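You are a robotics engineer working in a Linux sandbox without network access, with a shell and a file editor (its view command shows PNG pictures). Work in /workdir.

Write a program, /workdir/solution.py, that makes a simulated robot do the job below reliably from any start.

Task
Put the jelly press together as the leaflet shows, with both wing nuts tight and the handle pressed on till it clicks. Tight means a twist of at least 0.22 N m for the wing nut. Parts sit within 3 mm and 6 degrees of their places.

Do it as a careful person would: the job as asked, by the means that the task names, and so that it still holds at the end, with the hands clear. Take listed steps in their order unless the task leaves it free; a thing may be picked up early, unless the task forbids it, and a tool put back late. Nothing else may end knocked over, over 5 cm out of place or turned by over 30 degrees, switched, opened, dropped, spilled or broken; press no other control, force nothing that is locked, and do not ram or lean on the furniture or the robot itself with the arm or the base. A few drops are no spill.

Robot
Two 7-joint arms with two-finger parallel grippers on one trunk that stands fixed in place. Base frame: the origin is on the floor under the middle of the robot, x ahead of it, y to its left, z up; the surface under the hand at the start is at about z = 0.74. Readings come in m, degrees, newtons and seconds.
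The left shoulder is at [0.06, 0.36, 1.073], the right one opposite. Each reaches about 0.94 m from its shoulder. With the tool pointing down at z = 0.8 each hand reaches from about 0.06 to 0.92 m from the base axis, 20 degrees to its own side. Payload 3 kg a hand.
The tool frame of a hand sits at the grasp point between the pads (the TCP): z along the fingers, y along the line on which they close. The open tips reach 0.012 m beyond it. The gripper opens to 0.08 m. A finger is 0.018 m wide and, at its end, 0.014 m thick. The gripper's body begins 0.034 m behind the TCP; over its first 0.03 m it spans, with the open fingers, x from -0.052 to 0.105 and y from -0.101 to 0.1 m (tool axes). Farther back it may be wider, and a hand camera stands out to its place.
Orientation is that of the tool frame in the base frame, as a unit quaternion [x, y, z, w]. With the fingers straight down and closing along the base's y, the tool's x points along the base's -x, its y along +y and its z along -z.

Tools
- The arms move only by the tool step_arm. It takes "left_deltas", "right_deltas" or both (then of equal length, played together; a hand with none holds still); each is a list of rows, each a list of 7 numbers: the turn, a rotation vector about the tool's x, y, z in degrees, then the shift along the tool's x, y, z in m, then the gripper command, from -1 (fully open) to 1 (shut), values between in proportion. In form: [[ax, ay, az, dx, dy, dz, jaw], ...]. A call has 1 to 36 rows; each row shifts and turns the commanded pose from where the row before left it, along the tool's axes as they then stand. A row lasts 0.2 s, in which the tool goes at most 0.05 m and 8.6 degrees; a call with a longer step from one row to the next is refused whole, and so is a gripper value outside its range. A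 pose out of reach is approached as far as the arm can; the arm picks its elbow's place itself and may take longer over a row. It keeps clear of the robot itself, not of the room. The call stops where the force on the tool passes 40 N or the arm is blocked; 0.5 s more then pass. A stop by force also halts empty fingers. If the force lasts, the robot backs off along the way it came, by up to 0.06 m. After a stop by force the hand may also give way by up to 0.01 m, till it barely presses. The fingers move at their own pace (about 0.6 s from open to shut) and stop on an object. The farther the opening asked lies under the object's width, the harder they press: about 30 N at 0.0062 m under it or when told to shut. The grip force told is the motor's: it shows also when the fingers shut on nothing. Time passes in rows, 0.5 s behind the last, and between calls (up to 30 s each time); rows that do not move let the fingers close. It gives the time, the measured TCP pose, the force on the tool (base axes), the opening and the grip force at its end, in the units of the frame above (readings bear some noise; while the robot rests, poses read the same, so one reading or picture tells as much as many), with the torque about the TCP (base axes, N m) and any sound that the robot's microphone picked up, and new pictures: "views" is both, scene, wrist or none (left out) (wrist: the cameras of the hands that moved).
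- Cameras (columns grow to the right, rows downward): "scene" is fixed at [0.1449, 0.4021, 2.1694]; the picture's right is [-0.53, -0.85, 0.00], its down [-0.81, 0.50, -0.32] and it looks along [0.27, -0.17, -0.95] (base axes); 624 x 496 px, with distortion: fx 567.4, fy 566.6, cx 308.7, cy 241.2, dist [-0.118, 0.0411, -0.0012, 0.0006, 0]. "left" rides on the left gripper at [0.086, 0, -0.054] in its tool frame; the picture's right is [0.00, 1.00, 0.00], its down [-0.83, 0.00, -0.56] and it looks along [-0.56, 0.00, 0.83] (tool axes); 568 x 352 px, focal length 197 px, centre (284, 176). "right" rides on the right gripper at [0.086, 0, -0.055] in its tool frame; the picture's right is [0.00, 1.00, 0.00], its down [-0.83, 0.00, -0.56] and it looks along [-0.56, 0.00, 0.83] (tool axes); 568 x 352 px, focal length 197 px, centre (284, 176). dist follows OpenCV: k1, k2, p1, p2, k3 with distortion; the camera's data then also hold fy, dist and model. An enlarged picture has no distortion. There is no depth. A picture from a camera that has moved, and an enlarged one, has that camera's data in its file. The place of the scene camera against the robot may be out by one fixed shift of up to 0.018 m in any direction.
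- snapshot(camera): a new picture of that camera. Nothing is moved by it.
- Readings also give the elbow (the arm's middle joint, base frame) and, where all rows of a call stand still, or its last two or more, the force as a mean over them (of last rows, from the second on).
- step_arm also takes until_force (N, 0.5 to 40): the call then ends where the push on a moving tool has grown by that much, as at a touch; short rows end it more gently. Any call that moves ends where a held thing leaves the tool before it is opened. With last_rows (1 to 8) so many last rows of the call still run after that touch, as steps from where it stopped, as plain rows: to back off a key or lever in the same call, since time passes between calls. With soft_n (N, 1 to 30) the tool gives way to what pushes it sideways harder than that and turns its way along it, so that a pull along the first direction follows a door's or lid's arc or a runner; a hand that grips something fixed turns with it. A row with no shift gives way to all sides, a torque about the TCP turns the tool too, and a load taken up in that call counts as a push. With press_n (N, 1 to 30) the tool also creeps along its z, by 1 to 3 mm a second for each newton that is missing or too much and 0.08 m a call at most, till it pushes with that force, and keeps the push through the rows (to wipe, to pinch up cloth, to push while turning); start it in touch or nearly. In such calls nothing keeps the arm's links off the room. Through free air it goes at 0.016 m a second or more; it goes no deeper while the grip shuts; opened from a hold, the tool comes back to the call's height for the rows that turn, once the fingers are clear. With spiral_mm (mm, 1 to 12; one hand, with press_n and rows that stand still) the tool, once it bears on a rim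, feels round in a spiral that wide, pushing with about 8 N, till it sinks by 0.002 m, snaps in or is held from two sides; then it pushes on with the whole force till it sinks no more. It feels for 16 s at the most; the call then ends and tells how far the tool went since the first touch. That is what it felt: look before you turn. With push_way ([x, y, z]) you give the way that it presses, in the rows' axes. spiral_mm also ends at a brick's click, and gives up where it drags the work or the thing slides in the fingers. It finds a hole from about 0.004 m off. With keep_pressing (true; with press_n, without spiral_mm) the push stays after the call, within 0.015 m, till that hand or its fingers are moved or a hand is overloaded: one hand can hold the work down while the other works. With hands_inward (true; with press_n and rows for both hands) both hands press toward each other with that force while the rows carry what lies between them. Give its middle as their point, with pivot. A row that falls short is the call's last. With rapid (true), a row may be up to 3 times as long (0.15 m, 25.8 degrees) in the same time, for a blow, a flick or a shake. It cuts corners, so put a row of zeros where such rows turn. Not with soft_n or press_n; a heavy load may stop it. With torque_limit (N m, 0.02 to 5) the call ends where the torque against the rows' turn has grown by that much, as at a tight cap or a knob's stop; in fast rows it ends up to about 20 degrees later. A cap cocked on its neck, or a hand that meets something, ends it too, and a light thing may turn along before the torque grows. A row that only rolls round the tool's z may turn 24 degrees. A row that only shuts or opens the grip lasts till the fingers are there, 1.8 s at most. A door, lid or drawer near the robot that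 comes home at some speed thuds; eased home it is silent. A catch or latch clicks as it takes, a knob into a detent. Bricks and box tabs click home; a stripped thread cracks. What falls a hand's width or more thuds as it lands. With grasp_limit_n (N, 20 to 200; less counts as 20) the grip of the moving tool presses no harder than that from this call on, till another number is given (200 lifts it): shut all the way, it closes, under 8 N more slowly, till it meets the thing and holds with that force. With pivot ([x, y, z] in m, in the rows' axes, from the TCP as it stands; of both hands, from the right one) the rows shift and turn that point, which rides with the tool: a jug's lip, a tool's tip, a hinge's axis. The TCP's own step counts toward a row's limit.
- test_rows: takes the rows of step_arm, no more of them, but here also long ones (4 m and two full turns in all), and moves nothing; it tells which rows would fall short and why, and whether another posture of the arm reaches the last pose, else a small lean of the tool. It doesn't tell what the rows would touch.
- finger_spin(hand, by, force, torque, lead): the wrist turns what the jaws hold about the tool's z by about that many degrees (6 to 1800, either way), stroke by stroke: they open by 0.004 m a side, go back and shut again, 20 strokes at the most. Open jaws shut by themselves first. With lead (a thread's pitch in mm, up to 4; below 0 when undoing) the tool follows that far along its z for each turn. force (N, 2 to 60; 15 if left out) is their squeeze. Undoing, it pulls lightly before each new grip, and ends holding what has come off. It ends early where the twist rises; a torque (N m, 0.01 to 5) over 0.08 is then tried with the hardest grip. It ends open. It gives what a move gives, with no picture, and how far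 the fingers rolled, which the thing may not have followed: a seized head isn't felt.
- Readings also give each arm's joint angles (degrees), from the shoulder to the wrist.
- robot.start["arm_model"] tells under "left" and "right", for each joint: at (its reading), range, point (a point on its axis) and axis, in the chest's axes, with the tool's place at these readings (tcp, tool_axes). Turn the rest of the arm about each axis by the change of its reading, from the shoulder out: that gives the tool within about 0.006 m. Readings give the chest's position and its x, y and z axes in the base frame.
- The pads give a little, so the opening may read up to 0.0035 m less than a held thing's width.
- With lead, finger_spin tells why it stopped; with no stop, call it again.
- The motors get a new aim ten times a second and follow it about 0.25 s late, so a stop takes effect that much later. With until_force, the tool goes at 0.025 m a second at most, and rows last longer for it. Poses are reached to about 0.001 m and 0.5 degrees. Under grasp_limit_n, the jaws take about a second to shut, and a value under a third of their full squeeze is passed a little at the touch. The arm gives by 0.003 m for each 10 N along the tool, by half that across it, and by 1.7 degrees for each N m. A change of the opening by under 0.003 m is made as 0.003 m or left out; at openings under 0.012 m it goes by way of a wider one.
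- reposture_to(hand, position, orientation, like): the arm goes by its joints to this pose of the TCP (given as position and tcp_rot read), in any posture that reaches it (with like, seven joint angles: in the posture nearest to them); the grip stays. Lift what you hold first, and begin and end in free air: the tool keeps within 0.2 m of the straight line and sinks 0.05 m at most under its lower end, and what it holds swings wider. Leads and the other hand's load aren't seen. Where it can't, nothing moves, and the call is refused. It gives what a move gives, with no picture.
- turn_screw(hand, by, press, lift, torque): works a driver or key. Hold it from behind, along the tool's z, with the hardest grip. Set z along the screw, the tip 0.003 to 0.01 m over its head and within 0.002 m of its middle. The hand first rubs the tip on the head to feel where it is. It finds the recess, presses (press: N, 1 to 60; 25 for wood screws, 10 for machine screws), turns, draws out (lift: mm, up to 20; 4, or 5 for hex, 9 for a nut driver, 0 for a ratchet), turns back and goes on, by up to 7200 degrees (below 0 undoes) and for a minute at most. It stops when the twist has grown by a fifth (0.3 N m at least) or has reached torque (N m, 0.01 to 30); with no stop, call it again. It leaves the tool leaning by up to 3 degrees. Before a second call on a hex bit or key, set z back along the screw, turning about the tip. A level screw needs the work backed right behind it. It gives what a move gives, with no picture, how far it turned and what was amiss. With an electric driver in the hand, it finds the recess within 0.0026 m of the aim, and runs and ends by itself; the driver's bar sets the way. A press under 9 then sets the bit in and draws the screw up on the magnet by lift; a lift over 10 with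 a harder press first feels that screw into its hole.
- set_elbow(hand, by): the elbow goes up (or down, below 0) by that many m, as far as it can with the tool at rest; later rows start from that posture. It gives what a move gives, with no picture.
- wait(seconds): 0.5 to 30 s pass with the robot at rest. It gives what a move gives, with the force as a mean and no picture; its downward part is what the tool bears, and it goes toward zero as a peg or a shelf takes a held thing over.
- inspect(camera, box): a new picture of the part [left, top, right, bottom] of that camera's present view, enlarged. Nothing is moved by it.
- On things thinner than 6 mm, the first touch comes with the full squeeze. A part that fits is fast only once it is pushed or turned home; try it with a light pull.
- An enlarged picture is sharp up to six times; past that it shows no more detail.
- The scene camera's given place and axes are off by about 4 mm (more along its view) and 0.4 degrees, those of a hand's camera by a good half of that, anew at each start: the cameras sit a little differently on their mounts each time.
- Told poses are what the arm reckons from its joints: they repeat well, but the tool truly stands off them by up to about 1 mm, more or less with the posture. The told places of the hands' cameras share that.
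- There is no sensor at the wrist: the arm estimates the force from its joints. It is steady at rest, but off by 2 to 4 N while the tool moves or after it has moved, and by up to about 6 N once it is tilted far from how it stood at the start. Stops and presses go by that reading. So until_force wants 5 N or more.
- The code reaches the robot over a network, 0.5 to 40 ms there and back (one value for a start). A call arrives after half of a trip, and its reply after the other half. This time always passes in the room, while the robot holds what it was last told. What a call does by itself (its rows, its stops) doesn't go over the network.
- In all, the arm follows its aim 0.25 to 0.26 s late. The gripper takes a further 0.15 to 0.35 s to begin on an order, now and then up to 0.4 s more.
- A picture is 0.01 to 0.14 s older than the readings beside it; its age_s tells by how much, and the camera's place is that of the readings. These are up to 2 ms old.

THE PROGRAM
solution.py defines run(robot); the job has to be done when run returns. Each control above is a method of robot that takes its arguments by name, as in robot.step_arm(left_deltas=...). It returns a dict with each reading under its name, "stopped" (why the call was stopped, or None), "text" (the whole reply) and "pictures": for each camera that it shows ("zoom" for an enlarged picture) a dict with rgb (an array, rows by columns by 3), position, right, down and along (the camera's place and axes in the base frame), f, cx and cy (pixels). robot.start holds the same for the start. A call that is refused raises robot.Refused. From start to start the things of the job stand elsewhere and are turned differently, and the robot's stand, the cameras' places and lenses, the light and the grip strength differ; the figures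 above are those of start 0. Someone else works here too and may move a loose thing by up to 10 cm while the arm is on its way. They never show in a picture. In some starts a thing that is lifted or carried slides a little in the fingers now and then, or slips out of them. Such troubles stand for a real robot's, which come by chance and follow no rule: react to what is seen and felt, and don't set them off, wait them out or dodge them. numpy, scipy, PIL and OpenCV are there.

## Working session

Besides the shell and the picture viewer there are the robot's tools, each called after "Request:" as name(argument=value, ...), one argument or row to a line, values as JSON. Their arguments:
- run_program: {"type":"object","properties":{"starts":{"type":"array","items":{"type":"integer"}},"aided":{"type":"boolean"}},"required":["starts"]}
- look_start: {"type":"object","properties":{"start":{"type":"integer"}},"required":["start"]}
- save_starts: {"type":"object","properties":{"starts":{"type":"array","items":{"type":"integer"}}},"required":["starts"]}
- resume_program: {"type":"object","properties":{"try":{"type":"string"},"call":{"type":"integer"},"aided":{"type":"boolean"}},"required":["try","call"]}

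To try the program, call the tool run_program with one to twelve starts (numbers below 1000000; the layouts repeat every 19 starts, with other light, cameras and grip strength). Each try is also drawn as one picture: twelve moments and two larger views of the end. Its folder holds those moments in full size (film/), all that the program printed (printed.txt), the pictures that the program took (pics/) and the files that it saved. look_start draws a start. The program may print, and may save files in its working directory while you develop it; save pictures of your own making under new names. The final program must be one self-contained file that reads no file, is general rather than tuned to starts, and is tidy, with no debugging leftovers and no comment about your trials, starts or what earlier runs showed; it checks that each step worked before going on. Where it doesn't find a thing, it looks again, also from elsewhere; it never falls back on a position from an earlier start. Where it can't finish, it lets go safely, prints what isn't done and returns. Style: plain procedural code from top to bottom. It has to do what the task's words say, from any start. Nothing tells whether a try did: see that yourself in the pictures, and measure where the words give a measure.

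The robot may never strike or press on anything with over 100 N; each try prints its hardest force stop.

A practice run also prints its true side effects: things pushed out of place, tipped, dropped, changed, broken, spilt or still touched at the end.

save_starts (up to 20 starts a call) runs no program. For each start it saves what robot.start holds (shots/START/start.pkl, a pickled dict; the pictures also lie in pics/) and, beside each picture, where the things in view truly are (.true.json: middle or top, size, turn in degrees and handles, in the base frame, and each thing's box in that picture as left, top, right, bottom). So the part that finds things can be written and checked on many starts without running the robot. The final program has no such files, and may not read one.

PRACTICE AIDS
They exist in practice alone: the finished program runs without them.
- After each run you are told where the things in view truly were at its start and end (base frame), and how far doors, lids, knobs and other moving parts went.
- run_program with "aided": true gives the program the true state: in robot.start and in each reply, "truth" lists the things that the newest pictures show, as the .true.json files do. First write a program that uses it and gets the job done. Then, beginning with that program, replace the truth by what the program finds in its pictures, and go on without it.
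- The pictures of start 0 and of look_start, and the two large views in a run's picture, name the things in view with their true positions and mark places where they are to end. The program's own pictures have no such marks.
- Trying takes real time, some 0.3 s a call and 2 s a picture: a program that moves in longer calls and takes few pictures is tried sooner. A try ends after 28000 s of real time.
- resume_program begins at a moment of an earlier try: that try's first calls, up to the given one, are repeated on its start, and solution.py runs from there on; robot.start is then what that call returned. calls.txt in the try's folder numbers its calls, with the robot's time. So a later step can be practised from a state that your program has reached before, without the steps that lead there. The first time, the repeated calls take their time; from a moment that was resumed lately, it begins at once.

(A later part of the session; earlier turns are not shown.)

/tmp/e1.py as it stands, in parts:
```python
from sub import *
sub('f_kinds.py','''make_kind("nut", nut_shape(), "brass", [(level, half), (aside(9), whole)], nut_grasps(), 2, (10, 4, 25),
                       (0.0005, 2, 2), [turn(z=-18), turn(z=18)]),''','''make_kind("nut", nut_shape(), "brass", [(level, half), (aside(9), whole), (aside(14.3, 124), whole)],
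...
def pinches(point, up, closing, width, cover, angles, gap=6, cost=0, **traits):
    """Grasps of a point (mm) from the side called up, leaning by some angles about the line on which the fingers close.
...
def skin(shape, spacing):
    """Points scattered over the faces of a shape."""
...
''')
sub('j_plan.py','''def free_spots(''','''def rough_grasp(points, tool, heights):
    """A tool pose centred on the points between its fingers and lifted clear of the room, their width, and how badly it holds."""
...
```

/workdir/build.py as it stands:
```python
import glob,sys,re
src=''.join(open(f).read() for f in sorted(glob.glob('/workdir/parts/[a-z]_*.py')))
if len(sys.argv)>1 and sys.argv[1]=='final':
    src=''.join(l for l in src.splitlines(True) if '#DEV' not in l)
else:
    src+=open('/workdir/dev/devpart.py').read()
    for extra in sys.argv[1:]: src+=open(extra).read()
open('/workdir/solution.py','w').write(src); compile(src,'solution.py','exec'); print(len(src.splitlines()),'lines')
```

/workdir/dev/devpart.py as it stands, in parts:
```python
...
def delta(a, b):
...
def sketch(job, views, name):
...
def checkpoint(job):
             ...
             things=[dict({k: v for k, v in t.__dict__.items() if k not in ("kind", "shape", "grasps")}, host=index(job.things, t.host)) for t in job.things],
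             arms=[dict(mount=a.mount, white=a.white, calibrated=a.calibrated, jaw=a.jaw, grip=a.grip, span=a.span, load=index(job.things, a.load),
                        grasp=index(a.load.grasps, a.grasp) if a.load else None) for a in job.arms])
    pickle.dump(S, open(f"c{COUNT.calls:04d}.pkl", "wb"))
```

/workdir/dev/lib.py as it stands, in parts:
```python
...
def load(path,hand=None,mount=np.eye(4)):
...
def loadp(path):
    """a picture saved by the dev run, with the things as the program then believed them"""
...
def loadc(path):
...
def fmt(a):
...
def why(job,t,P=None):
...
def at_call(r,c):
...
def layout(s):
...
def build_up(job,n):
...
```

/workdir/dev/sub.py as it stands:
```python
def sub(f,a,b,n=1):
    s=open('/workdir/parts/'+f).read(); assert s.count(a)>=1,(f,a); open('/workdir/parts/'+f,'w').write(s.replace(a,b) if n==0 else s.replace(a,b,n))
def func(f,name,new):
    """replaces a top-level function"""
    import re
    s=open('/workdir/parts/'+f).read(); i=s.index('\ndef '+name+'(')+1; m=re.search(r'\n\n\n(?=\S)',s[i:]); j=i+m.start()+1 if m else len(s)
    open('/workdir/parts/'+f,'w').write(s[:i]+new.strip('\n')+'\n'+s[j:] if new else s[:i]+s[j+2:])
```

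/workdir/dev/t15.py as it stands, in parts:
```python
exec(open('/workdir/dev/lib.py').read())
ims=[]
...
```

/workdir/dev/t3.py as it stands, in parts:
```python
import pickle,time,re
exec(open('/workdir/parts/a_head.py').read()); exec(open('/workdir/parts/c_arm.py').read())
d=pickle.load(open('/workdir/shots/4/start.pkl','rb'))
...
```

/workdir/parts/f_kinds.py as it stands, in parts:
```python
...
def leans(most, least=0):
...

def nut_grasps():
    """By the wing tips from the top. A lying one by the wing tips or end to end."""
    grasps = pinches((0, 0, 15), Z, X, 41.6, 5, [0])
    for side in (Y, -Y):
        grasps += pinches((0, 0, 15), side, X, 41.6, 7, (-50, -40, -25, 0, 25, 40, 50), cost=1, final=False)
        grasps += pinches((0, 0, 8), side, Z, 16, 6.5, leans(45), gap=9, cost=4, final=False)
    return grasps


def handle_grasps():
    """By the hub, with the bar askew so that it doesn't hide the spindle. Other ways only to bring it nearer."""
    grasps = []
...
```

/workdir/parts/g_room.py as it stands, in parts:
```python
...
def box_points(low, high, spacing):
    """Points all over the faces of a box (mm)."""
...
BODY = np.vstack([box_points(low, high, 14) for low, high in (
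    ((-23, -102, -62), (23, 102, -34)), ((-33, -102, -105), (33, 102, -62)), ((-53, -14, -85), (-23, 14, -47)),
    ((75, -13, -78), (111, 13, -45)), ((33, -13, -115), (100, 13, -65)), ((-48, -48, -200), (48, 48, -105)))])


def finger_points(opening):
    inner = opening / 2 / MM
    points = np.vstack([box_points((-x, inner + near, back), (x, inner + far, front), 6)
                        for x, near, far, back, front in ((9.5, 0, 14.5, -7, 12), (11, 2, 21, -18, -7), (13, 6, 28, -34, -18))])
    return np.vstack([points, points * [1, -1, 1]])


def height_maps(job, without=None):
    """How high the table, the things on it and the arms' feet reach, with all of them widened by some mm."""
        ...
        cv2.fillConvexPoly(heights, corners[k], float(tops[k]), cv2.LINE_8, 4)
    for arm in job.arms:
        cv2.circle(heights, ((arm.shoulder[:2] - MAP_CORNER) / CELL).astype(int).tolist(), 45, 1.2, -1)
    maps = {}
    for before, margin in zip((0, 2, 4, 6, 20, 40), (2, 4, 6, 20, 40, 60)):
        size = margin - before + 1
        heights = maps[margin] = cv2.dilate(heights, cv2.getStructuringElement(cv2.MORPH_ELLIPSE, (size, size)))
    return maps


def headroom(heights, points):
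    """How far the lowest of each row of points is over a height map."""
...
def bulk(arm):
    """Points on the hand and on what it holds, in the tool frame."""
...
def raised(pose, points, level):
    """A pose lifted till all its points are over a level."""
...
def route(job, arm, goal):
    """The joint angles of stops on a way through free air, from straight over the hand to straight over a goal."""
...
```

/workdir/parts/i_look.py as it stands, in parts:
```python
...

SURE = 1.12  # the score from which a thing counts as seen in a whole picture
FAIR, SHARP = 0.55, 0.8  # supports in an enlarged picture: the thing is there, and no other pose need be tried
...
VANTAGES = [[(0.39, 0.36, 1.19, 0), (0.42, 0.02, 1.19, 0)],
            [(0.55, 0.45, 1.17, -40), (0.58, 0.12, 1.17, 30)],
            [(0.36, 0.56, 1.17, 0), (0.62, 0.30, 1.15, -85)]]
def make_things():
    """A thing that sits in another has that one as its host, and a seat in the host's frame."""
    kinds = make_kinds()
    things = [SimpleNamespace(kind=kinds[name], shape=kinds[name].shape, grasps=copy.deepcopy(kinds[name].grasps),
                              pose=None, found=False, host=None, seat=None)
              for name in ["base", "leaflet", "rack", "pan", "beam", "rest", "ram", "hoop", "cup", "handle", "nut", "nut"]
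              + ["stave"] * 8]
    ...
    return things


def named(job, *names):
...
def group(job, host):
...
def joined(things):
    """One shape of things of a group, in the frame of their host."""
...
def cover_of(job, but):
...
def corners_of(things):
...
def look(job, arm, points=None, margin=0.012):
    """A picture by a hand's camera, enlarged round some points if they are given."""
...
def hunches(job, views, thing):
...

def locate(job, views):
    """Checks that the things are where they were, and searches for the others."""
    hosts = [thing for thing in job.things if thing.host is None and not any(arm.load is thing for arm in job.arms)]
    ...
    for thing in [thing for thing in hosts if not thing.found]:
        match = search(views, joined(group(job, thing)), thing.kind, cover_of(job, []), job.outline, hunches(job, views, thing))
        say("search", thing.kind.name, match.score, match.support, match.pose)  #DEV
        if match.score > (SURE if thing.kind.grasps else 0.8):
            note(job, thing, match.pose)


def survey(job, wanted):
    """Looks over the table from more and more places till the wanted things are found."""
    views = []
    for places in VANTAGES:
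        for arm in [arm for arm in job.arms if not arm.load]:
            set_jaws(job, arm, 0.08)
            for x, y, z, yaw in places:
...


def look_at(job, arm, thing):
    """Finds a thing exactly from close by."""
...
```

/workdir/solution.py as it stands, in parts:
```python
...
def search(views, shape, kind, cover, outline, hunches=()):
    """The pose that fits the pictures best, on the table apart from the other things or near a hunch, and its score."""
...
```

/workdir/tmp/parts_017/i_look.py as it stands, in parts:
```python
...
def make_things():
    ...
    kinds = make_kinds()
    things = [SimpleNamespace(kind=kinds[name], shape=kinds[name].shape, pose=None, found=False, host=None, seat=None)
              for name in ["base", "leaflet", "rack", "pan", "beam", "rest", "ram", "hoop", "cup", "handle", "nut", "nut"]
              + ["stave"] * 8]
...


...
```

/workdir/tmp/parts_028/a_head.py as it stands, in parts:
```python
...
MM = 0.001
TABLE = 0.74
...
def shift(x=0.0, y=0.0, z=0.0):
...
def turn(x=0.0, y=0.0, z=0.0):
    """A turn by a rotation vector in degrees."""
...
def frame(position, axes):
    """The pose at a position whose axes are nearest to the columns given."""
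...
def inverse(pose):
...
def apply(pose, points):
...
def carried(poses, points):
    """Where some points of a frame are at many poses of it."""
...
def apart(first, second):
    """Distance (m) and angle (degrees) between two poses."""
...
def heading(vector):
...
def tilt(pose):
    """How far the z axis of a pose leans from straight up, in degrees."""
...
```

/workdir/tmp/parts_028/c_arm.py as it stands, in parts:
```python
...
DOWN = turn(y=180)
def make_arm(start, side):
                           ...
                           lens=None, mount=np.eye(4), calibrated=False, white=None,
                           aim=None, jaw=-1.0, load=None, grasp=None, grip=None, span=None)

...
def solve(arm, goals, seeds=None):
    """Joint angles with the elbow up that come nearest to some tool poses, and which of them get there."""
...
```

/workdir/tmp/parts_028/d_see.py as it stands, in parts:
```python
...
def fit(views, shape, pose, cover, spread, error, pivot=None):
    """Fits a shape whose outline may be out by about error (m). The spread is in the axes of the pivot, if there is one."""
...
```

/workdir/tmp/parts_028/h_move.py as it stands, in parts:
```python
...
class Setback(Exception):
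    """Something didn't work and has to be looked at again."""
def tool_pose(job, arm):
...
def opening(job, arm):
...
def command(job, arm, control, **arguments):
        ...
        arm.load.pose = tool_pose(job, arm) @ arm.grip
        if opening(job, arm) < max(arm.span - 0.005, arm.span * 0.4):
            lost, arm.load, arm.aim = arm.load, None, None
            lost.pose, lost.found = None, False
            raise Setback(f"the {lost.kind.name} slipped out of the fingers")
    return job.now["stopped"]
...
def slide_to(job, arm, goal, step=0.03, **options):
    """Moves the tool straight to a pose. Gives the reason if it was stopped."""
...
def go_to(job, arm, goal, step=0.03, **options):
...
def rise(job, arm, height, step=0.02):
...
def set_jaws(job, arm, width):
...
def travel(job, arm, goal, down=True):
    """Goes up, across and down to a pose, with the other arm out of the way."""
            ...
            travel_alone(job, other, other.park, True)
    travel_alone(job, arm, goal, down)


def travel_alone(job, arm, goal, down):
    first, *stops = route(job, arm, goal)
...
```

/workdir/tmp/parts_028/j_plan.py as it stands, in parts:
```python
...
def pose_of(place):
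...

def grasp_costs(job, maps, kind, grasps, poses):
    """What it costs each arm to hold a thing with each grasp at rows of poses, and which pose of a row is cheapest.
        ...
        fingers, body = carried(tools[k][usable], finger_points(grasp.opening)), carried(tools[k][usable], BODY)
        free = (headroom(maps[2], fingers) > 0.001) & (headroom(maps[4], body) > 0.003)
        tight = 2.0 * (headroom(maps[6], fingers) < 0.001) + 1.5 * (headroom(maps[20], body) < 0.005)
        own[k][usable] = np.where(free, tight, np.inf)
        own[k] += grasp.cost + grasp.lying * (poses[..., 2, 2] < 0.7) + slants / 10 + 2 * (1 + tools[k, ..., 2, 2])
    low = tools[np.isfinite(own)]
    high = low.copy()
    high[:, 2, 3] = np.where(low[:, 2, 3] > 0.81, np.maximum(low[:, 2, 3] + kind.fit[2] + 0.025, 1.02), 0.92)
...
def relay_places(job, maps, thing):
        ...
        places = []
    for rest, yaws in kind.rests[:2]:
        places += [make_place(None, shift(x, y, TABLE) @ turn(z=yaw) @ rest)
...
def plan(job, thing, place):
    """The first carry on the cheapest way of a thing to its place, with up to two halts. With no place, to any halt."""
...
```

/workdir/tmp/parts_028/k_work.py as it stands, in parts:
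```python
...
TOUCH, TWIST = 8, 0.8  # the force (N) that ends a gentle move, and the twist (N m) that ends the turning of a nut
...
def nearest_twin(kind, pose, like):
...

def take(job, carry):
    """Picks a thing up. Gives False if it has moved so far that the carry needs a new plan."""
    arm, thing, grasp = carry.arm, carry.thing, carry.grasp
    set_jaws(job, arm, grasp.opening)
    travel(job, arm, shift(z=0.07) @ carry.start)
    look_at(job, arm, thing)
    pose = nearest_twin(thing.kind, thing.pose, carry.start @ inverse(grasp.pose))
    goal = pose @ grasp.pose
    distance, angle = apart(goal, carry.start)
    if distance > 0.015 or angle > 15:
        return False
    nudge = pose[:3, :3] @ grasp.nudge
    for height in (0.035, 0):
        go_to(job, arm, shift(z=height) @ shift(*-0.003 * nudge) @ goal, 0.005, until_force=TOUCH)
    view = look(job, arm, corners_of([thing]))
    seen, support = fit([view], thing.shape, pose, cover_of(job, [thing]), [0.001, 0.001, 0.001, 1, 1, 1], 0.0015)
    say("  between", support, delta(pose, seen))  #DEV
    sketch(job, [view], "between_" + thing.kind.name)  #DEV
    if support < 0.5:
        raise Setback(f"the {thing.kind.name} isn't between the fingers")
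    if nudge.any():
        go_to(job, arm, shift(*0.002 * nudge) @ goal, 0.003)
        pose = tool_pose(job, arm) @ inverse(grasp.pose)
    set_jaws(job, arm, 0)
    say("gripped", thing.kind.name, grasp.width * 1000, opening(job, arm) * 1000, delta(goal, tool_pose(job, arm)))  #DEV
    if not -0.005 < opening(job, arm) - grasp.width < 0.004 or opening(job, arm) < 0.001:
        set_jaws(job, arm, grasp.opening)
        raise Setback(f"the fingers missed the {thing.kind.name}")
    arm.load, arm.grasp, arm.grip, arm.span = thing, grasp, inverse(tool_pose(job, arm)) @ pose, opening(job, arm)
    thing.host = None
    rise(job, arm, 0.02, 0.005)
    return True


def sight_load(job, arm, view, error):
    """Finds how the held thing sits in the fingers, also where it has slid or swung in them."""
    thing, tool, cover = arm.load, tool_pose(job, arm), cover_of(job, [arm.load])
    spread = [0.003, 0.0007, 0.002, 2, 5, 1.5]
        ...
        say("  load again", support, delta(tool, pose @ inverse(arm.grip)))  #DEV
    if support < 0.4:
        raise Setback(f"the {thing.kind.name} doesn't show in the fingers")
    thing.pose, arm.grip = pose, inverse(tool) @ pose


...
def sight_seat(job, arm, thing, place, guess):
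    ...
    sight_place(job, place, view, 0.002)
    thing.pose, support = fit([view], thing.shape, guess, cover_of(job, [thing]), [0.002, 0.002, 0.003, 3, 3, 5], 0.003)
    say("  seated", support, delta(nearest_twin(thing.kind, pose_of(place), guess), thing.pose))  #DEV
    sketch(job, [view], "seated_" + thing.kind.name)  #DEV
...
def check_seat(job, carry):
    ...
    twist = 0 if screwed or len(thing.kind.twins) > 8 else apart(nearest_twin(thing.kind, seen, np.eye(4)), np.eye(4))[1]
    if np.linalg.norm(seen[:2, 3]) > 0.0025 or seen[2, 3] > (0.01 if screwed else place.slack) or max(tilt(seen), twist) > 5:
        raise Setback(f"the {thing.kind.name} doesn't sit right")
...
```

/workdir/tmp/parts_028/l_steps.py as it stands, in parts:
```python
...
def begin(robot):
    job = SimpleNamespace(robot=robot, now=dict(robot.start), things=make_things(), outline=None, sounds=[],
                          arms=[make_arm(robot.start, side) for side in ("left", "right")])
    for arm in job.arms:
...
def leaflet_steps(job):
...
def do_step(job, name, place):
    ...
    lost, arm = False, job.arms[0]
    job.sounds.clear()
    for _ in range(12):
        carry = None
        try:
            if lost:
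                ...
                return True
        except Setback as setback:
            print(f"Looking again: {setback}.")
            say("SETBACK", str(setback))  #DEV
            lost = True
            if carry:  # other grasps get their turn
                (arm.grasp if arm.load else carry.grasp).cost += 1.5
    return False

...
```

```bash
cd /workdir/dev; sed -i '/^sub(.j_plan.py.,...def free_spots/,$d' /tmp/e1.py; cat >> /tmp/e1.py <<'E'
func('f_kinds.py','nut_grasps','''
def nut_grasps():
    """By the wing tips from the top. A lying one end to end, or by the wing tips, also where it has rolled or tipped."""
    grasps = pinches((0, 0, 15), Z, X, 41.6, 5, [0])
    for way in (1, -1):
        grasps += pinches((0, 0, 8), Y, way * Z, 16, 6.5, leans(45), gap=9, cost=4, final=False)
        for lie, cover, cost in ((turn(), 7, 1), (turn(z=18), 7.5, 2), (turn(z=-18), 7.5, 2), (turn(x=-34), 4, 2)):
            grasps += pinches((0, 0, 15), *apply(lie, [Y, way * X]), 41.6, cover, (-50, -40, -25, 0, 25, 40, 50),
                              cost=cost, final=False)
    return grasps
''')
sub('g_room.py','''def finger_points(opening):
    inner = opening / 2 / MM
    points = np.vstack([box_points((-x, inner + near, back), (x, inner + far, front), 6)
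                        for x, near, far, back, front in ((9.5, 0, 14.5, -7, 12), (11, 2, 21, -18, -7), (13, 6, 28, -34, -18))])
    return np.vstack([points, points * [1, -1, 1]])
''','''def finger_points(opening):
    points = FINGER + [0, opening / 2, 0]
    return np.vstack([points, points * [1, -1, 1]])
''')
sub('g_room.py','''((-48, -48, -200), (48, 48, -105)))])
''','''((-48, -48, -200), (48, 48, -105)))])
FINGER = np.vstack([box_points((-x, near, back), (x, far, front), 6)
                    for x, near, far, back, front in ((9.5, 0, 14.5, -7, 12), (11, 2, 21, -18, -7), (13, 6, 28, -34, -18))])
''')
sub('i_look.py','''    things = [SimpleNamespace(kind=kinds[name], shape=kinds[name].shape, grasps=copy.deepcopy(kinds[name].grasps),
                              pose=None, found=False, host=None, seat=None)
''','''    things = [SimpleNamespace(kind=kinds[name], shape=kinds[name].shape, pose=None, found=False, host=None, seat=None)
''')
sub('j_plan.py','''def free_spots(''','''def hold_on(points):
    """The width of what lies between the pads, of points in the tool frame, and what a hold on that costs."""
    between = points[(np.abs(points[:, 0]) < 0.009) & (points[:, 2] < 0.012)]
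    padded = between[np.abs(between[:, 2] - 0.001) < 0.007]
    if len(padded) < 20 or np.ptp(padded[:, 1]) < max(0.002, np.ptp(between[:, 1]) - 0.001):
        return 0.0, np.inf
    one, other = (padded[np.abs(padded[:, 1] - end) < 0.0007] for end in (padded[:, 1].min(), padded[:, 1].max()))
    askew = np.linalg.norm((one[:, None] - other)[..., ::2], axis=2).min()
    return np.ptp(padded[:, 1]), 10 * askew / np.ptp(padded[:, 1])


def rough_grasps(job, kind, pose):
    """The best few grasps of a thing as it now lies, also askew and off centre, for where the room allows none of its own."""
    maps, points, grasps = height_maps(job), apply(pose, skin(kind.shape, 0.0012)), []
    spots = np.unique(carried(pose @ kind.twins, np.array([grasp.point for grasp in kind.grasps])).reshape(-1, 3).round(3), axis=0)
    ahead = heading(pose[:, np.argmin(np.abs(pose[2, :3]))])
    for spot in spots[::1 + len(spots) // 9]:
        near = points[np.linalg.norm(points - spot, axis=1) < 0.05]
        for yaw, roll, lean in itertools.product(range(0, 360, 15), (0, -10, 10), range(-50, 51, 10)):
            tool = shift(*spot) @ turn(z=ahead + yaw) @ turn(x=roll) @ DOWN @ turn(y=lean)
            seen = apply(inverse(tool), near)
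            across = np.append(seen[(np.abs(seen[:, 0]) < 0.012) & (seen[:, 2] < 0.012), 1], 0)
            tool, width = tool @ shift(y=(across.min() + across.max()) / 2), np.ptp(across)
            for aside in (0, 0.034 - width / 2, width / 2 - 0.034) if width < 0.066 else ():
                gape, start = width + 0.012 + 2 * abs(aside), tool @ shift(y=aside)
                lift = shift(z=max(0, 0.002 - headroom(maps[2], apply(start, finger_points(gape)))))
                if headroom(maps[4], apply(lift @ start, BODY)) > 0.003:
                    held, cost = hold_on(apply(inverse(lift @ tool), near))
                    cost += 5 + (lean / 40) ** 2 + abs(roll) / 10 + abs(aside) * 80
                    if cost < 15:
                        grasps.append(make_grasp(inverse(pose) @ lift @ start, apply(inverse(pose), tool[:3, 3]), held, gape,
                                                 cost, final=False, give=0.75 * held))
    costs = grasp_costs(job, height_maps(job, None), kind, grasps, pose[None, None])[0].min((0, 1)) if grasps else []
    return [grasps[k] for k in np.argsort(costs)[:30] if costs[k] < np.inf]


def free_spots(''')
E
PYTHONPATH=. python /tmp/e1.py; grep -n "thing.grasps\|\.grasps" ../parts/*.py lib.py devpart.py mkresume.py | cut -c1-150
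```

```text
../parts/i_look.py:104:        if match.score > (SURE if thing.kind.grasps else 0.8):
../parts/j_plan.py:62:    spots = np.unique(carried(pose @ kind.twins, np.array([grasp.point for grasp in kind.grasps])).reshape(-1, 3).round(3), axis
../parts/j_plan.py:125:    grasps = thing.grasps + ([SimpleNamespace(**{**vars(holder.grasp), "pose": inverse(holder.grip)})] if holder else [])
lib.py:40:        if a.load is not None: a.load=job.things[a.load]; a.grasp=a.load.grasps[a.grasp or 0]
lib.py:56:    for g in t.grasps:
devpart.py:51:                        grasp=index(a.load.grasps, a.grasp) if a.load else None) for a in job.arms])
mkresume.py:24:        if a.load is not None: a.load=job.things[a.load]; a.grasp=a.load.grasps[a.grasp]
```

```bash
cd /workdir/dev; cat > /tmp/e2.py <<'E'
from sub import *
sub('j_plan.py','def rough_grasps(job, kind, pose):','def rough_grasps(job, maps, kind, pose):')
sub('j_plan.py','''    maps, points, grasps = height_maps(job), apply(pose, skin(kind.shape, 0.0012)), []
''','''    heights, points, grasps = height_maps(job)[2], apply(pose, skin(kind.shape, 0.0012)), []
''')
sub('j_plan.py','headroom(maps[2], apply(start, finger_points(gape)))','headroom(heights, apply(start, finger_points(gape)))')
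sub('j_plan.py','grasp_costs(job, height_maps(job, None), kind, grasps,','grasp_costs(job, maps, kind, grasps,')
sub('j_plan.py','''    low = tools[np.isfinite(own)]
''','''    for failure in job.failures:
        own += 1.5 * (np.linalg.norm((tools - failure)[..., :2, :] * [1, 1, 1, 15], axis=(3, 4)) < 0.5)
    low = tools[np.isfinite(own)]
''')
sub('j_plan.py','for rest, yaws in kind.rests[:2]:','for rest, yaws in kind.rests[:2] + thing.rests:')
sub('j_plan.py','''    grasps = thing.grasps + ([SimpleNamespace(**{**vars(holder.grasp), "pose": inverse(holder.grip)})] if holder else [])
    ends = np.array([thing.pose @ kind.twins, (shift(z=place.drop) @ pose_of(place) if place else thing.pose) @ kind.twins])
''','''    pose, grasps = raised(thing.pose, kind.shape.points, TABLE), kind.grasps
    ends = np.array([pose @ kind.twins, (shift(z=place.drop) @ pose_of(place) if place else pose) @ kind.twins])
    if holder:
        grasps = grasps + [SimpleNamespace(**{**vars(holder.grasp), "pose": inverse(holder.grip)})]
    elif not thing.host and grasp_costs(job, maps, kind, grasps, ends[:1])[0].min() > 8:
        grasps = grasps + rough_grasps(job, maps, kind, pose)
        thing.rests = [(raised(frame((0, 0, 0), pose[:3, :3]), kind.shape.points, 0), range(0, 360, 10))]
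''')
sub('i_look.py','pose=None, found=False, host=None, seat=None)','pose=None, found=False, host=None, seat=None, rests=[])')
sub('g_room.py','''    maps = {}
''','''    maps = {0: heights}
''')
sub('c_arm.py','grip=None, span=None)','grip=None, origin=None)')
sub('h_move.py','''        if opening(job, arm) < max(arm.span - 0.005, arm.span * 0.4):
            lost, arm.load, arm.aim = arm.load, None, None
            lost.pose, lost.found = None, False
''','''        if opening(job, arm) < 0.001:
            lost, arm.load, arm.aim = arm.load, None, None
            lost.pose, lost.host = arm.origin  # the first place to look for it
''')
sub('h_move.py','''    travel_alone(job, arm, goal, down)


''','''    job.goal = goal
    travel_alone(job, arm, goal, down)


''')
func('k_work.py','take','''
def take(job, carry):
    """Picks a thing up. Gives False if it has moved so far that the carry needs a new plan."""
    arm, thing, grasp = carry.arm, carry.thing, carry.grasp
    set_jaws(job, arm, grasp.opening)
    travel(job, arm, shift(z=0.07) @ carry.start)
    look_at(job, arm, thing)
    pose = nearest_twin(thing.kind, thing.pose, carry.start @ inverse(grasp.pose))
    goal = pose @ grasp.pose
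    distance, angle = apart(goal, carry.start)
    if distance > 0.015 or angle > 15 or headroom(height_maps(job, thing)[0], apply(goal, bulk(arm))) < -0.003:
        return False
    nudge = pose[:3, :3] @ grasp.nudge
    go_to(job, arm, shift(z=0.035) @ shift(*-0.003 * nudge) @ goal, 0.005, until_force=TOUCH)
    slide_to(job, arm, shift(*-0.003 * nudge) @ goal, 0.005, until_force=TOUCH)
    if tool_pose(job, arm)[2, 3] > goal[2, 3] - 0.003 * nudge[2] + 0.003:
        raise Setback(f"the fingers don't get down to the {thing.kind.name}")
    view = look(job, arm, corners_of([thing]))
    seen, support = fit([view], thing.shape, pose, cover_of(job, [thing]), [0.001, 0.001, 0.001, 1, 1, 1], 0.0015)
    say("  between", support, delta(pose, seen))  #DEV
    sketch(job, [view], "between_" + thing.kind.name)  #DEV
    if support < 0.5:
        raise Setback(f"the {thing.kind.name} isn't between the fingers")
    if nudge.any():
        go_to(job, arm, shift(*0.002 * nudge) @ goal, 0.003)
    set_jaws(job, arm, 0)
    say("gripped", thing.kind.name, grasp.width * 1000, opening(job, arm) * 1000, delta(goal, tool_pose(job, arm)))  #DEV
    if not max(0.001, grasp.width - grasp.give) < opening(job, arm) < grasp.width + 0.004:
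        set_jaws(job, arm, grasp.opening)
        raise Setback(f"the fingers missed the {thing.kind.name}")
    grip = inverse(grasp.pose) if nudge.any() else inverse(tool_pose(job, arm)) @ pose
    arm.load, arm.grasp, arm.grip = thing, copy.copy(grasp), shift(y=-apply(grip, grasp.point)[1]) @ grip
    arm.origin, thing.host = (thing.pose, thing.host), None
    rise(job, arm, 0.02, 0.005)
    return True
''')
sub('k_work.py','''    """Finds how the held thing sits in the fingers, also where it has slid or swung in them."""''','''    """Finds how the held thing sits in the fingers, also where it has slid or swung in them. Tells whether it shows."""''')
sub('k_work.py','''    if support < 0.4:
        raise Setback(f"the {thing.kind.name} doesn't show in the fingers")
    thing.pose, arm.grip = pose, inverse(tool) @ pose
''','''    if support > 0.4:
        thing.pose, arm.grip = pose, inverse(tool) @ pose
    return support > 0.4
''')
sub('k_work.py','''    sight_load(job, arm, view, error)
    if place.host:
''','''    if not sight_load(job, arm, view, error) and place.host:
        raise Setback(f"the {thing.kind.name} doesn't show in the fingers")
    if place.host:
''')
sub('k_work.py','''    thing.pose, support = fit([view], thing.shape, guess, cover_of(job, [thing]), [0.002, 0.002, 0.003, 3, 3, 5], 0.003)
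''','''    near, far = (fit([view], thing.shape, guess, cover_of(job, [thing]), [0.002, 0.002, 0.003, 3, 3, 5], error)
                 for error in (0.0008, 0.003))
    thing.pose, support = far if far[1] > near[1] + 0.06 else near
''')
sub('k_work.py','max(tilt(seen), twist) > 5:','tilt(seen) > 5 or twist > 8:')
sub('l_steps.py','''outline=None, sounds=[],
                          arms=''','''outline=None, sounds=[],
                          goal=np.eye(4), failures=[], arms=''')
sub('l_steps.py','''    job.sounds.clear()
    for _ in range(12):
        carry = None
''','''    job.sounds, job.failures = [], []
    for _ in range(20):
''')
sub('l_steps.py','''        except Setback as setback:
            print(f"Looking again: {setback}.")''','''        except (Setback, ValueError, cv2.error) as setback:
            print(f"Looking again: {setback}.")''')
sub('l_steps.py','''            if carry:  # other grasps get their turn
                (arm.grasp if arm.load else carry.grasp).cost += 1.5
''','''            job.failures.append(job.goal)  # other ways get their turn
            if arm.load:
                arm.grasp.final = False
''')
sub('l_steps.py','''    for arm in job.arms:
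        rise(job, arm, 1.17 - tool_pose(job, arm)[2, 3])
    survey(job, job.things)
''','''    try:
        for arm in job.arms:
            rise(job, arm, 1.17 - tool_pose(job, arm)[2, 3])
        survey(job, job.things)
    except (Setback, ValueError, cv2.error) as setback:
        print(f"The first look was cut short: {setback}.")
''')
E
PYTHONPATH=. python /tmp/e2.py
python - <<'E'
import re
p='/workdir/dev/devpart.py'; s=open(p).read()
s=s.replace('''grip=a.grip, span=a.span, load=index(job.things, a.load),
                        grasp=index(a.load.grasps, a.grasp) if a.load else None)''','''grip=a.grip, load=index(job.things, a.load), grasp=a.grasp,
                        origin=a.origin and (a.origin[0], index(job.things, a.origin[1])))''')
open(p,'w').write(s)
p='/workdir/dev/lib.py'; s=open(p).read()
s=s.replace("a.load=job.things[a.load]; a.grasp=a.load.grasps[a.grasp or 0]","a.load=job.things[a.load]; a.grasp=a.grasp if hasattr(a.grasp,'pose') else a.load.kind.grasps[a.grasp or 0]").replace("for g in t.grasps","for g in k.grasps")
open(p,'w').write(s)
p='/workdir/dev/mkresume.py'; s=open(p).read()
s=s.replace("a.load=job.things[a.load]; a.grasp=a.load.grasps[a.grasp]","a.load=job.things[a.load]; a.origin=(a.origin[0],None if a.origin[1] is None else job.things[a.origin[1]])")
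open(p,'w').write(s)
E
cat > t16.py <<'E'
from lib import *
def say(*a): pass
def chainplan(job,t,place,label):
    print('==',label,t.kind.name,fmt(t.pose))
    for _ in range(4):
        t0=time.time(); c=plan(job,t,place)
        if c.cost==np.inf: print('   NO PLAN'); return
        g=c.grasp; arm=c.arm; goal=pose_of(c.place)@c.twin@g.pose
        print(f'   cost {c.cost:.1f} {arm.side} w{g.width*1e3:.0f} open{g.opening*1e3:.0f} gc{g.cost:.1f} from {fmt(c.start)} to {fmt(goal)} thing {fmt(pose_of(c.place)@c.twin)} {time.time()-t0:.0f}s')
        for pose,name in ((arm.park,'park'),(c.start,'start')):
            q=solve(arm,pose[None])[0][0]; job.now[arm.side+'_joint angles']=q; job.now[arm.side+'_position']=pose[:3,3]; job.now[arm.side+'_tcp_rot']=Rotation.from_matrix(pose[:3,:3]).as_quat()
            try:
                if name=='park': arm.jaw=1-g.opening/.04; route(job,arm,shift(z=.07)@c.start)
                else:
                    arm.load,arm.grip,arm.jaw=t,inverse(g.pose),1; route(job,arm,shift(z=c.place.rise)@goal)
            except Setback as e: print('     ',name,e)
            arm.load=None
        if c.place is place: return
        t.pose=pose_of(c.place); t.host,t.seat=c.place.host,c.place.seat
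if __name__=='__main__':
    job=at_call('028_start3',479); chainplan(job,named(job,'nut')[1],leaflet_steps(job)[14][1],'3')
    job=layout(17); build_up(job,13); chainplan(job,max(named(job,'nut'),key=lambda t:t.pose[0,3]),leaflet_steps(job)[14][1],'17')
    job=layout(6); build_up(job,15); chainplan(job,named(job,'handle')[0],leaflet_steps(job)[15][1],'6')
    for k in (0,1):
        job=at_call('028_start7',358); chainplan(job,named(job,'nut')[k],leaflet_steps(job)[13][1],'7')
        job=at_call('028_start5',341); chainplan(job,named(job,'nut')[k],leaflet_steps(job)[13][1],'5')
    for lie in (shift(z=.009)@turn(x=90)@turn(z=18),shift(z=.0143)@turn(x=124)):
        job=at_call('028_start7',358); t=named(job,'nut')[0]; t.pose=shift(.48,.37,.74)@turn(z=-30)@lie; chainplan(job,t,leaflet_steps(job)[13][1],'odd')
E
python t16.py
```

```text
== 3 nut [0.8020 -0.0649 0.7490 h-100 t90]
   cost 39.3 right w16 open44 gc8.1 from [0.7884 -0.0615 0.7634 h118 t139] to [0.5018 0.1816 0.7634 h8 t139] thing [0.4940 0.1700 0.7490 h150 t90] 7s
   cost 12.9 left w42 open54 gc1.4 from [0.5015 0.1830 0.7567 h60 t155] to [0.4958 0.1731 0.7588 h-120 t130] thing [0.4940 0.1700 0.7423 h-30 t15] 6s
   cost 0.9 right w42 open54 gc0.0 from [0.4940 0.1700 0.7620 h-120 t180] to [0.6458 -0.0949 0.9755 h178 t180] thing [0.6458 -0.0951 0.9535 h88 t0] 0s
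== 17 nut [0.7021 -0.0666 0.7400 h113 t0]
   cost 20.3 right w18 open35 gc5.3 from [0.7017 -0.0674 0.7565 h143 t160] to [0.5242 -0.2369 0.7565 h-180 t160] thing [0.5240 -0.2360 0.7400 h150 t0] 12s
   cost 1.3 left w42 open54 gc0.0 from [0.5240 -0.2360 0.7620 h60 t180] to [0.5518 -0.0911 0.9756 h-179 t180] thing [0.5518 -0.0911 0.9536 h91 t0] 0s
== 6 handle [0.7432 0.0268 0.7399 h86 t0]
   cost 17.1 right w13 open29 gc3.3 from [0.7401 -0.0171 0.7678 h86 t135] to [0.6521 -0.3980 0.7678 h150 t135] thing [0.6140 -0.3760 0.7400 h-30 t0] 2s
   cost 1.1 right w28 open40 gc0.1 from [0.6140 -0.3760 0.7619 h174 t165] to [0.6097 0.0852 1.0103 h-71 t165] thing [0.6098 0.0852 0.9884 h85 t0] 0s
== 7 nut [0.4323 0.4607 0.7489 h-112 t90]
   cost 17.0 left w42 open54 gc2.0 from [0.4184 0.4663 0.7569 h-22 t140] to [0.6548 -0.0336 0.7608 h30 t155] thing [0.6540 -0.0340 0.7438 h-60 t25] 3s
   cost 1.0 left w42 open54 gc0.0 from [0.6540 -0.0340 0.7620 h-150 t180] to [0.4892 0.0430 0.9744 h177 t180] thing [0.4893 0.0430 0.9524 h87 t0] 0s
== 5 nut [0.8358 0.5550 0.7400 h12 t0]
   cost 18.1 left w18 open30 gc5.1 from [0.8360 0.5550 0.7555 h-168 t170] to [0.6702 -0.1061 0.7555 h150 t170] thing [0.6700 -0.1060 0.7400 h-30 t0] 11s
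   cost 0.9 left w42 open54 gc0.0 from [0.6700 -0.1060 0.7620 h60 t180] to [0.5891 0.2422 0.9755 h-174 t180] thing [0.5891 0.2422 0.9535 h96 t0] 0s
== 7 nut [0.6894 -0.3506 0.7489 h-179 t90]
   cost 22.0 right w42 open54 gc1.0 from [0.6891 -0.3356 0.7540 h91 t180] to [0.6540 -0.0490 0.7540 h-90 t180] thing [0.6540 -0.0340 0.7490 h0 t90] 3s
   cost 13.1 right w42 open54 gc1.4 from [0.6540 -0.0490 0.7567 h-90 t155] to [0.6558 -0.0371 0.7588 h120 t130] thing [0.6540 -0.0340 0.7423 h-150 t15] 4s
   cost 0.9 left w42 open54 gc0.0 from [0.6540 -0.0340 0.7620 h120 t180] to [0.4892 0.0430 0.9744 h177 t180] thing [0.4893 0.0430 0.9524 h87 t0] 0s
== 5 nut [0.7675 -0.0282 0.7400 h148 t0]
   cost 18.6 right w42 open54 gc5.3 from [0.7677 -0.0278 0.7565 h-122 t160] to [0.6797 -0.0738 0.7565 h-32 t160] thing [0.6800 -0.0740 0.7400 h-122 t0] 13s
   cost 0.7 left w42 open54 gc0.0 from [0.6800 -0.0740 0.7620 h148 t180] to [0.5891 0.2422 0.9755 h-174 t180] thing [0.5891 0.2422 0.9535 h96 t0] 0s
== odd nut [0.4800 0.3700 0.7490 h-30 t90]
   cost 29.7 left w16 open34 gc4.6 from [0.4738 0.3644 0.7570 h150 t168] to [0.6609 -0.0380 0.7574 h-120 t150] thing [0.6540 -0.0340 0.7490 h60 t90] 4s
   cost 13.2 right w42 open54 gc1.4 from [0.6670 -0.0415 0.7567 h-30 t155] to [0.6558 -0.0371 0.7588 h120 t130] thing [0.6540 -0.0340 0.7423 h-150 t15] 4s
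   cost 0.9 left w42 open54 gc0.0 from [0.6540 -0.0340 0.7620 h120 t180] to [0.4892 0.0430 0.9744 h177 t180] thing [0.4893 0.0430 0.9524 h87 t0] 0s
== odd nut [0.4800 0.3700 0.7543 h-30 t124]
   cost 26.9 left w42 open54 gc2.4 from [0.4738 0.3592 0.7566 h-120 t155] to [0.4845 0.3745 0.7581 h-120 t136] thing [0.4900 0.3840 0.7519 h-30 t105] 4s
   cost 13.7 right w42 open54 gc1.4 from [0.4825 0.3710 0.7567 h-120 t155] to [0.6558 -0.0371 0.7588 h120 t130] thing [0.6540 -0.0340 0.7423 h-150 t15] 4s
   cost 0.9 left w42 open54 gc0.0 from [0.6540 -0.0340 0.7620 h120 t180] to [0.4892 0.0430 0.9744 h177 t180] thing [0.4893 0.0430 0.9524 h87 t0] 0s
```

```bash
cd /workdir/dev; cat > t17.py <<'E'
from lib import *
job=at_call('028_start7',358); t=named(job,'nut')[0]; t.pose=shift(.48,.37,.749)@turn(z=-30)@turn(x=90)@turn(z=18)
maps=height_maps(job,t); k=t.kind
c=grasp_costs(job,maps,k,k.grasps,(t.pose@k.twins)[None])[0][0]
for i,g in enumerate(k.grasps):
    if c[:,i].min()<np.inf: print(i,g.width,g.cost,c[:,i].round(1))
why(job,t)
E
python t17.py
```

```text
2 0.016 4.5625 [6.9 inf]
6 0.016 4.5625 [6.6 inf]
24 0.041600000000000005 2.390625 [ 3. inf]
26 0.041600000000000005 2.390625 [5.3 5.9]
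41 0.016 4.5625 [5.1 inf]
59 0.041600000000000005 2.390625 [inf 5.4]
61 0.041600000000000005 2.390625 [2.7 inf]
62 0.041600000000000005 3.0 [3.6 inf]
63 0.041600000000000005 3.5625 [4.4 inf]
nut [0.4800 0.3700 0.7490 h-30 t90]
   w16 lean 27 cam-30 z-0.5 f2 b-126 l110 r000
   w16 lean 12 cam-30 z-0.2 f3 b38 l111 r000
   w16 lean 3 cam-30 z0.1 f4 b49 l001 r000
   w16 lean 18 cam-30 z0.3 f-0 b39 l001 r001
   w16 lean 33 cam-30 z0.5 f1 b27 l001 r000
   w16 lean 48 cam-30 z0.7 f2 b9 l111 r000
   w16 lean 63 cam-30 z0.9 f3 b-9 l111 r000
   w42 lean 50 cam60 z-0.8 f1 b-40 l111 r000
   w42 lean 40 cam60 z-0.6 f1 b-20 l111 r000
   w42 lean 25 cam60 z-0.4 f1 b10 l111 r000
   w42 lean 0 cam60 z-0.0 f1 b47 l011 r000
   w42 lean 25 cam60 z0.4 f1 b36 l111 r111
   w42 lean 40 cam60 z0.6 f1 b-155 l111 r000
   w42 lean 50 cam60 z0.8 f1 b-175 l110 r000
   w16 lean 63 cam150 z-0.9 f3 b-62 l111 r000
   w16 lean 48 cam150 z-0.7 f2 b-35 l111 r000
   w16 lean 33 cam150 z-0.5 f1 b-7 l111 r000
   w16 lean 18 cam150 z-0.3 f-0 b23 l011 r001
   w16 lean 3 cam150 z-0.1 f4 b49 l011 r000
   w16 lean 12 cam150 z0.2 f3 b45 l111 r000
   w16 lean 27 cam150 z0.5 f2 b-126 l110 r000
   w42 lean 50 cam-120 z-0.8 f1 b-175 l001 r000
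   w42 lean 40 cam-120 z-0.6 f1 b-155 l001 r000
   w42 lean 25 cam-120 z-0.4 f1 b10 l011 r111
   w42 lean 0 cam-120 z0.0 f1 b47 l011 r000
   w42 lean 25 cam-120 z0.4 f1 b36 l111 r000
   w42 lean 40 cam-120 z0.6 f1 b18 l111 r000
   w42 lean 50 cam-120 z0.8 f1 b6 l111 r000
```

```bash
cd /workdir/dev; cat > /tmp/e3.py <<'E'
from sub import *
sub('j_plan.py','''        free = (headroom(maps[2], fingers) > 0.001) & (headroom(maps[4], body) > 0.003)
        tight = 2.0 * (headroom(maps[6], fingers) < 0.001) + 1.5''','''        free = (headroom(maps[2], fingers) > -0.0005) & (headroom(maps[4], body) > 0.003)
        tight = 2.0 * (headroom(maps[6], fingers) < 0.0005) + 1.5''')
sub('k_work.py','''    slide_to(job, arm, shift(*-0.003 * nudge) @ goal, 0.005, until_force=TOUCH)
    if tool_pose(job, arm)[2, 3] > goal[2, 3] - 0.003 * nudge[2] + 0.003:
''','''    if slide_to(job, arm, shift(*-0.003 * nudge) @ goal, 0.005, until_force=TOUCH):
        rise(job, arm, 0.001)
    if tool_pose(job, arm)[2, 3] > goal[2, 3] - 0.003 * nudge[2] + 0.0035:
''')
E
PYTHONPATH=. python /tmp/e3.py
cat > t18.py <<'E'
# replays the first survey of some runs
from lib import *
def say(*a): pass
def sketch(*a): pass
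for r in sys.argv[1:]:
  for d in sorted(glob.glob(f'/workdir/runs/{r}')):
    first=sorted(glob.glob(d+'/c0*.pkl'))[0]; ref=loadc(first)
    views=[loadp(f)[0] for f in sorted(glob.glob(d+'/s0*_survey.jpg')) for f in [d+'/p'+f.split('/')[-1][1:5]+'.pkl'] if int(f[-8:-4])<=int(first[-8:-4])][:4]
    job=loadc(first); job.things=make_things(); log=[]
    say=lambda *a: log.append(f'{a[1]} {a[2]:.2f}')
    t0=time.time(); import lib; lib.say=say; locate(job,views)
    print(d[-12:],len(views),f'{time.time()-t0:.0f}s',', '.join(log))
    print('    off:',[(t.kind.name,round(np.linalg.norm(t.pose[:3,3]-u.pose[:3,3])*1e3),round(apart(nearest_twin(t.kind,t.pose,u.pose),u.pose)[1])) for t,u in zip(job.things[:12],ref.things) if t.found and u.found])
E
python t18.py '028*'
```

```text
s/028_start1 4 27s base 1.67, leaflet 1.41, rack 1.60, pan 1.47, beam 1.55, rest 1.63, ram 1.53, hoop 1.27, cup 1.35, handle 1.62, nut 1.30, nut 1.15
    off: [('base', 0, 0), ('leaflet', 1, 0), ('rack', 0, 0), ('pan', 0, 44), ('beam', 0, 0), ('rest', 0, 0), ('ram', 0, 0), ('hoop', 0, 0), ('cup', 0, 0), ('handle', 0, 0), ('nut', 6, 35), ('nut', 16, 146)]
s/028_start3 4 26s base 1.74, leaflet 1.33, rack 1.61, pan 1.35, beam 1.74, rest 1.64, ram 1.36, hoop 1.42, cup 1.46, handle 1.74, nut 1.43, nut 1.49
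    off: [('base', 0, 0), ('leaflet', 0, 0), ('rack', 0, 0), ('pan', 0, 0), ('beam', 0, 0), ('rest', 0, 0), ('ram', 0, 0), ('hoop', 0, 0), ('cup', 0, 0), ('handle', 0, 0), ('nut', 21, 146), ('nut', 14, 147)]
s/028_start5 4 25s base 1.74, leaflet 1.30, rack 1.58, pan 1.59, beam 1.71, rest 1.68, ram 1.75, hoop 1.52, cup 0.66, handle 1.72, nut 1.38, nut 1.31
    off: [('base', 0, 0), ('leaflet', 4, 1), ('rack', 0, 0), ('pan', 0, 0), ('beam', 0, 0), ('rest', 0, 0), ('ram', 0, 0), ('hoop', 0, 0), ('handle', 0, 0), ('nut', 590, 125), ('nut', 588, 46)]
s/028_start7 4 22s base 1.73, leaflet 1.28, rack 1.67, pan 1.63, beam 1.46, rest 1.73, ram 1.66, hoop 1.52, cup 1.55, handle 1.76, nut 1.49, nut 1.43
    off: [('base', 0, 0), ('leaflet', 0, 0), ('rack', 0, 0), ('pan', 0, 0), ('beam', 0, 0), ('rest', 0, 0), ('ram', 0, 0), ('hoop', 0, 0), ('cup', 0, 0), ('handle', 0, 0), ('nut', 0, 0), ('nut', 0, 20)]
```

```bash
cd /workdir/dev; cat > /tmp/e4.py <<'E'
from sub import *
sub('i_look.py','def locate(job, views):\n    """Checks that the things are where they were, and searches for the others."""','def locate(job, arm, views):\n    """Checks that the things are where they were, and searches for the others. An arm takes a second look at doubtful parts."""')
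sub('i_look.py','''        match = search(views, joined(group(job, thing)), thing.kind, cover_of(job, []), job.outline, hunches(job, views, thing))
        say("search", thing.kind.name, match.score, match.support, match.pose)  #DEV
''','''        shape, cover = joined(group(job, thing)), cover_of(job, [])
        match = search(views, shape, thing.kind, cover, job.outline, hunches(job, views, thing))
        say("search", thing.kind.name, match.score, match.support, match.pose)  #DEV
        if thing.kind.grasps and 0 < match.score < PLAIN:
            view = look(job, arm, apply(match.pose, shape.points), 0.03)
            match = max(match, search([view], shape, thing.kind, cover, job.outline, [match.pose]), key=lambda match: match.score)
            say("  zoomed", match.score, match.support, match.pose)  #DEV
''')
sub('i_look.py','SURE = 1.12  # the score from which a thing counts as seen in a whole picture','SURE, PLAIN = 1.12, 1.55  # scores in whole pictures: the thing is there, and its pose is beyond doubt')
sub('i_look.py','''    views = []
    for places in VANTAGES:
        for arm in [arm for arm in job.arms if not arm.load]:
''','''    views, arms = [], [arm for arm in job.arms if not arm.load]
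    for places in VANTAGES:
        for arm in arms:
''')
sub('i_look.py','locate(job, views)\n        sketch','locate(job, arms[-1], views)\n        sketch')
E
PYTHONPATH=. python /tmp/e4.py; cd ..; python build.py; python -m pyflakes solution.py 2>&1 | head; python - <<'E'
import ast,builtins
src=open('/workdir/solution.py').read(); import symtable
top=symtable.symtable(src,'s','exec'); g={s.get_name() for s in top.get_symbols() if s.is_assigned() or s.is_imported() or s.is_namespace()}|set(dir(builtins))
def walk(t):
    for s in t.get_symbols():
        if s.is_global() and s.is_referenced() and s.get_name() not in g: print(t.get_name(),s.get_name())
    for c in t.get_children(): walk(c)
walk(top)
E
```

```text
1650 lines
python3.13: No module named pyflakes
```

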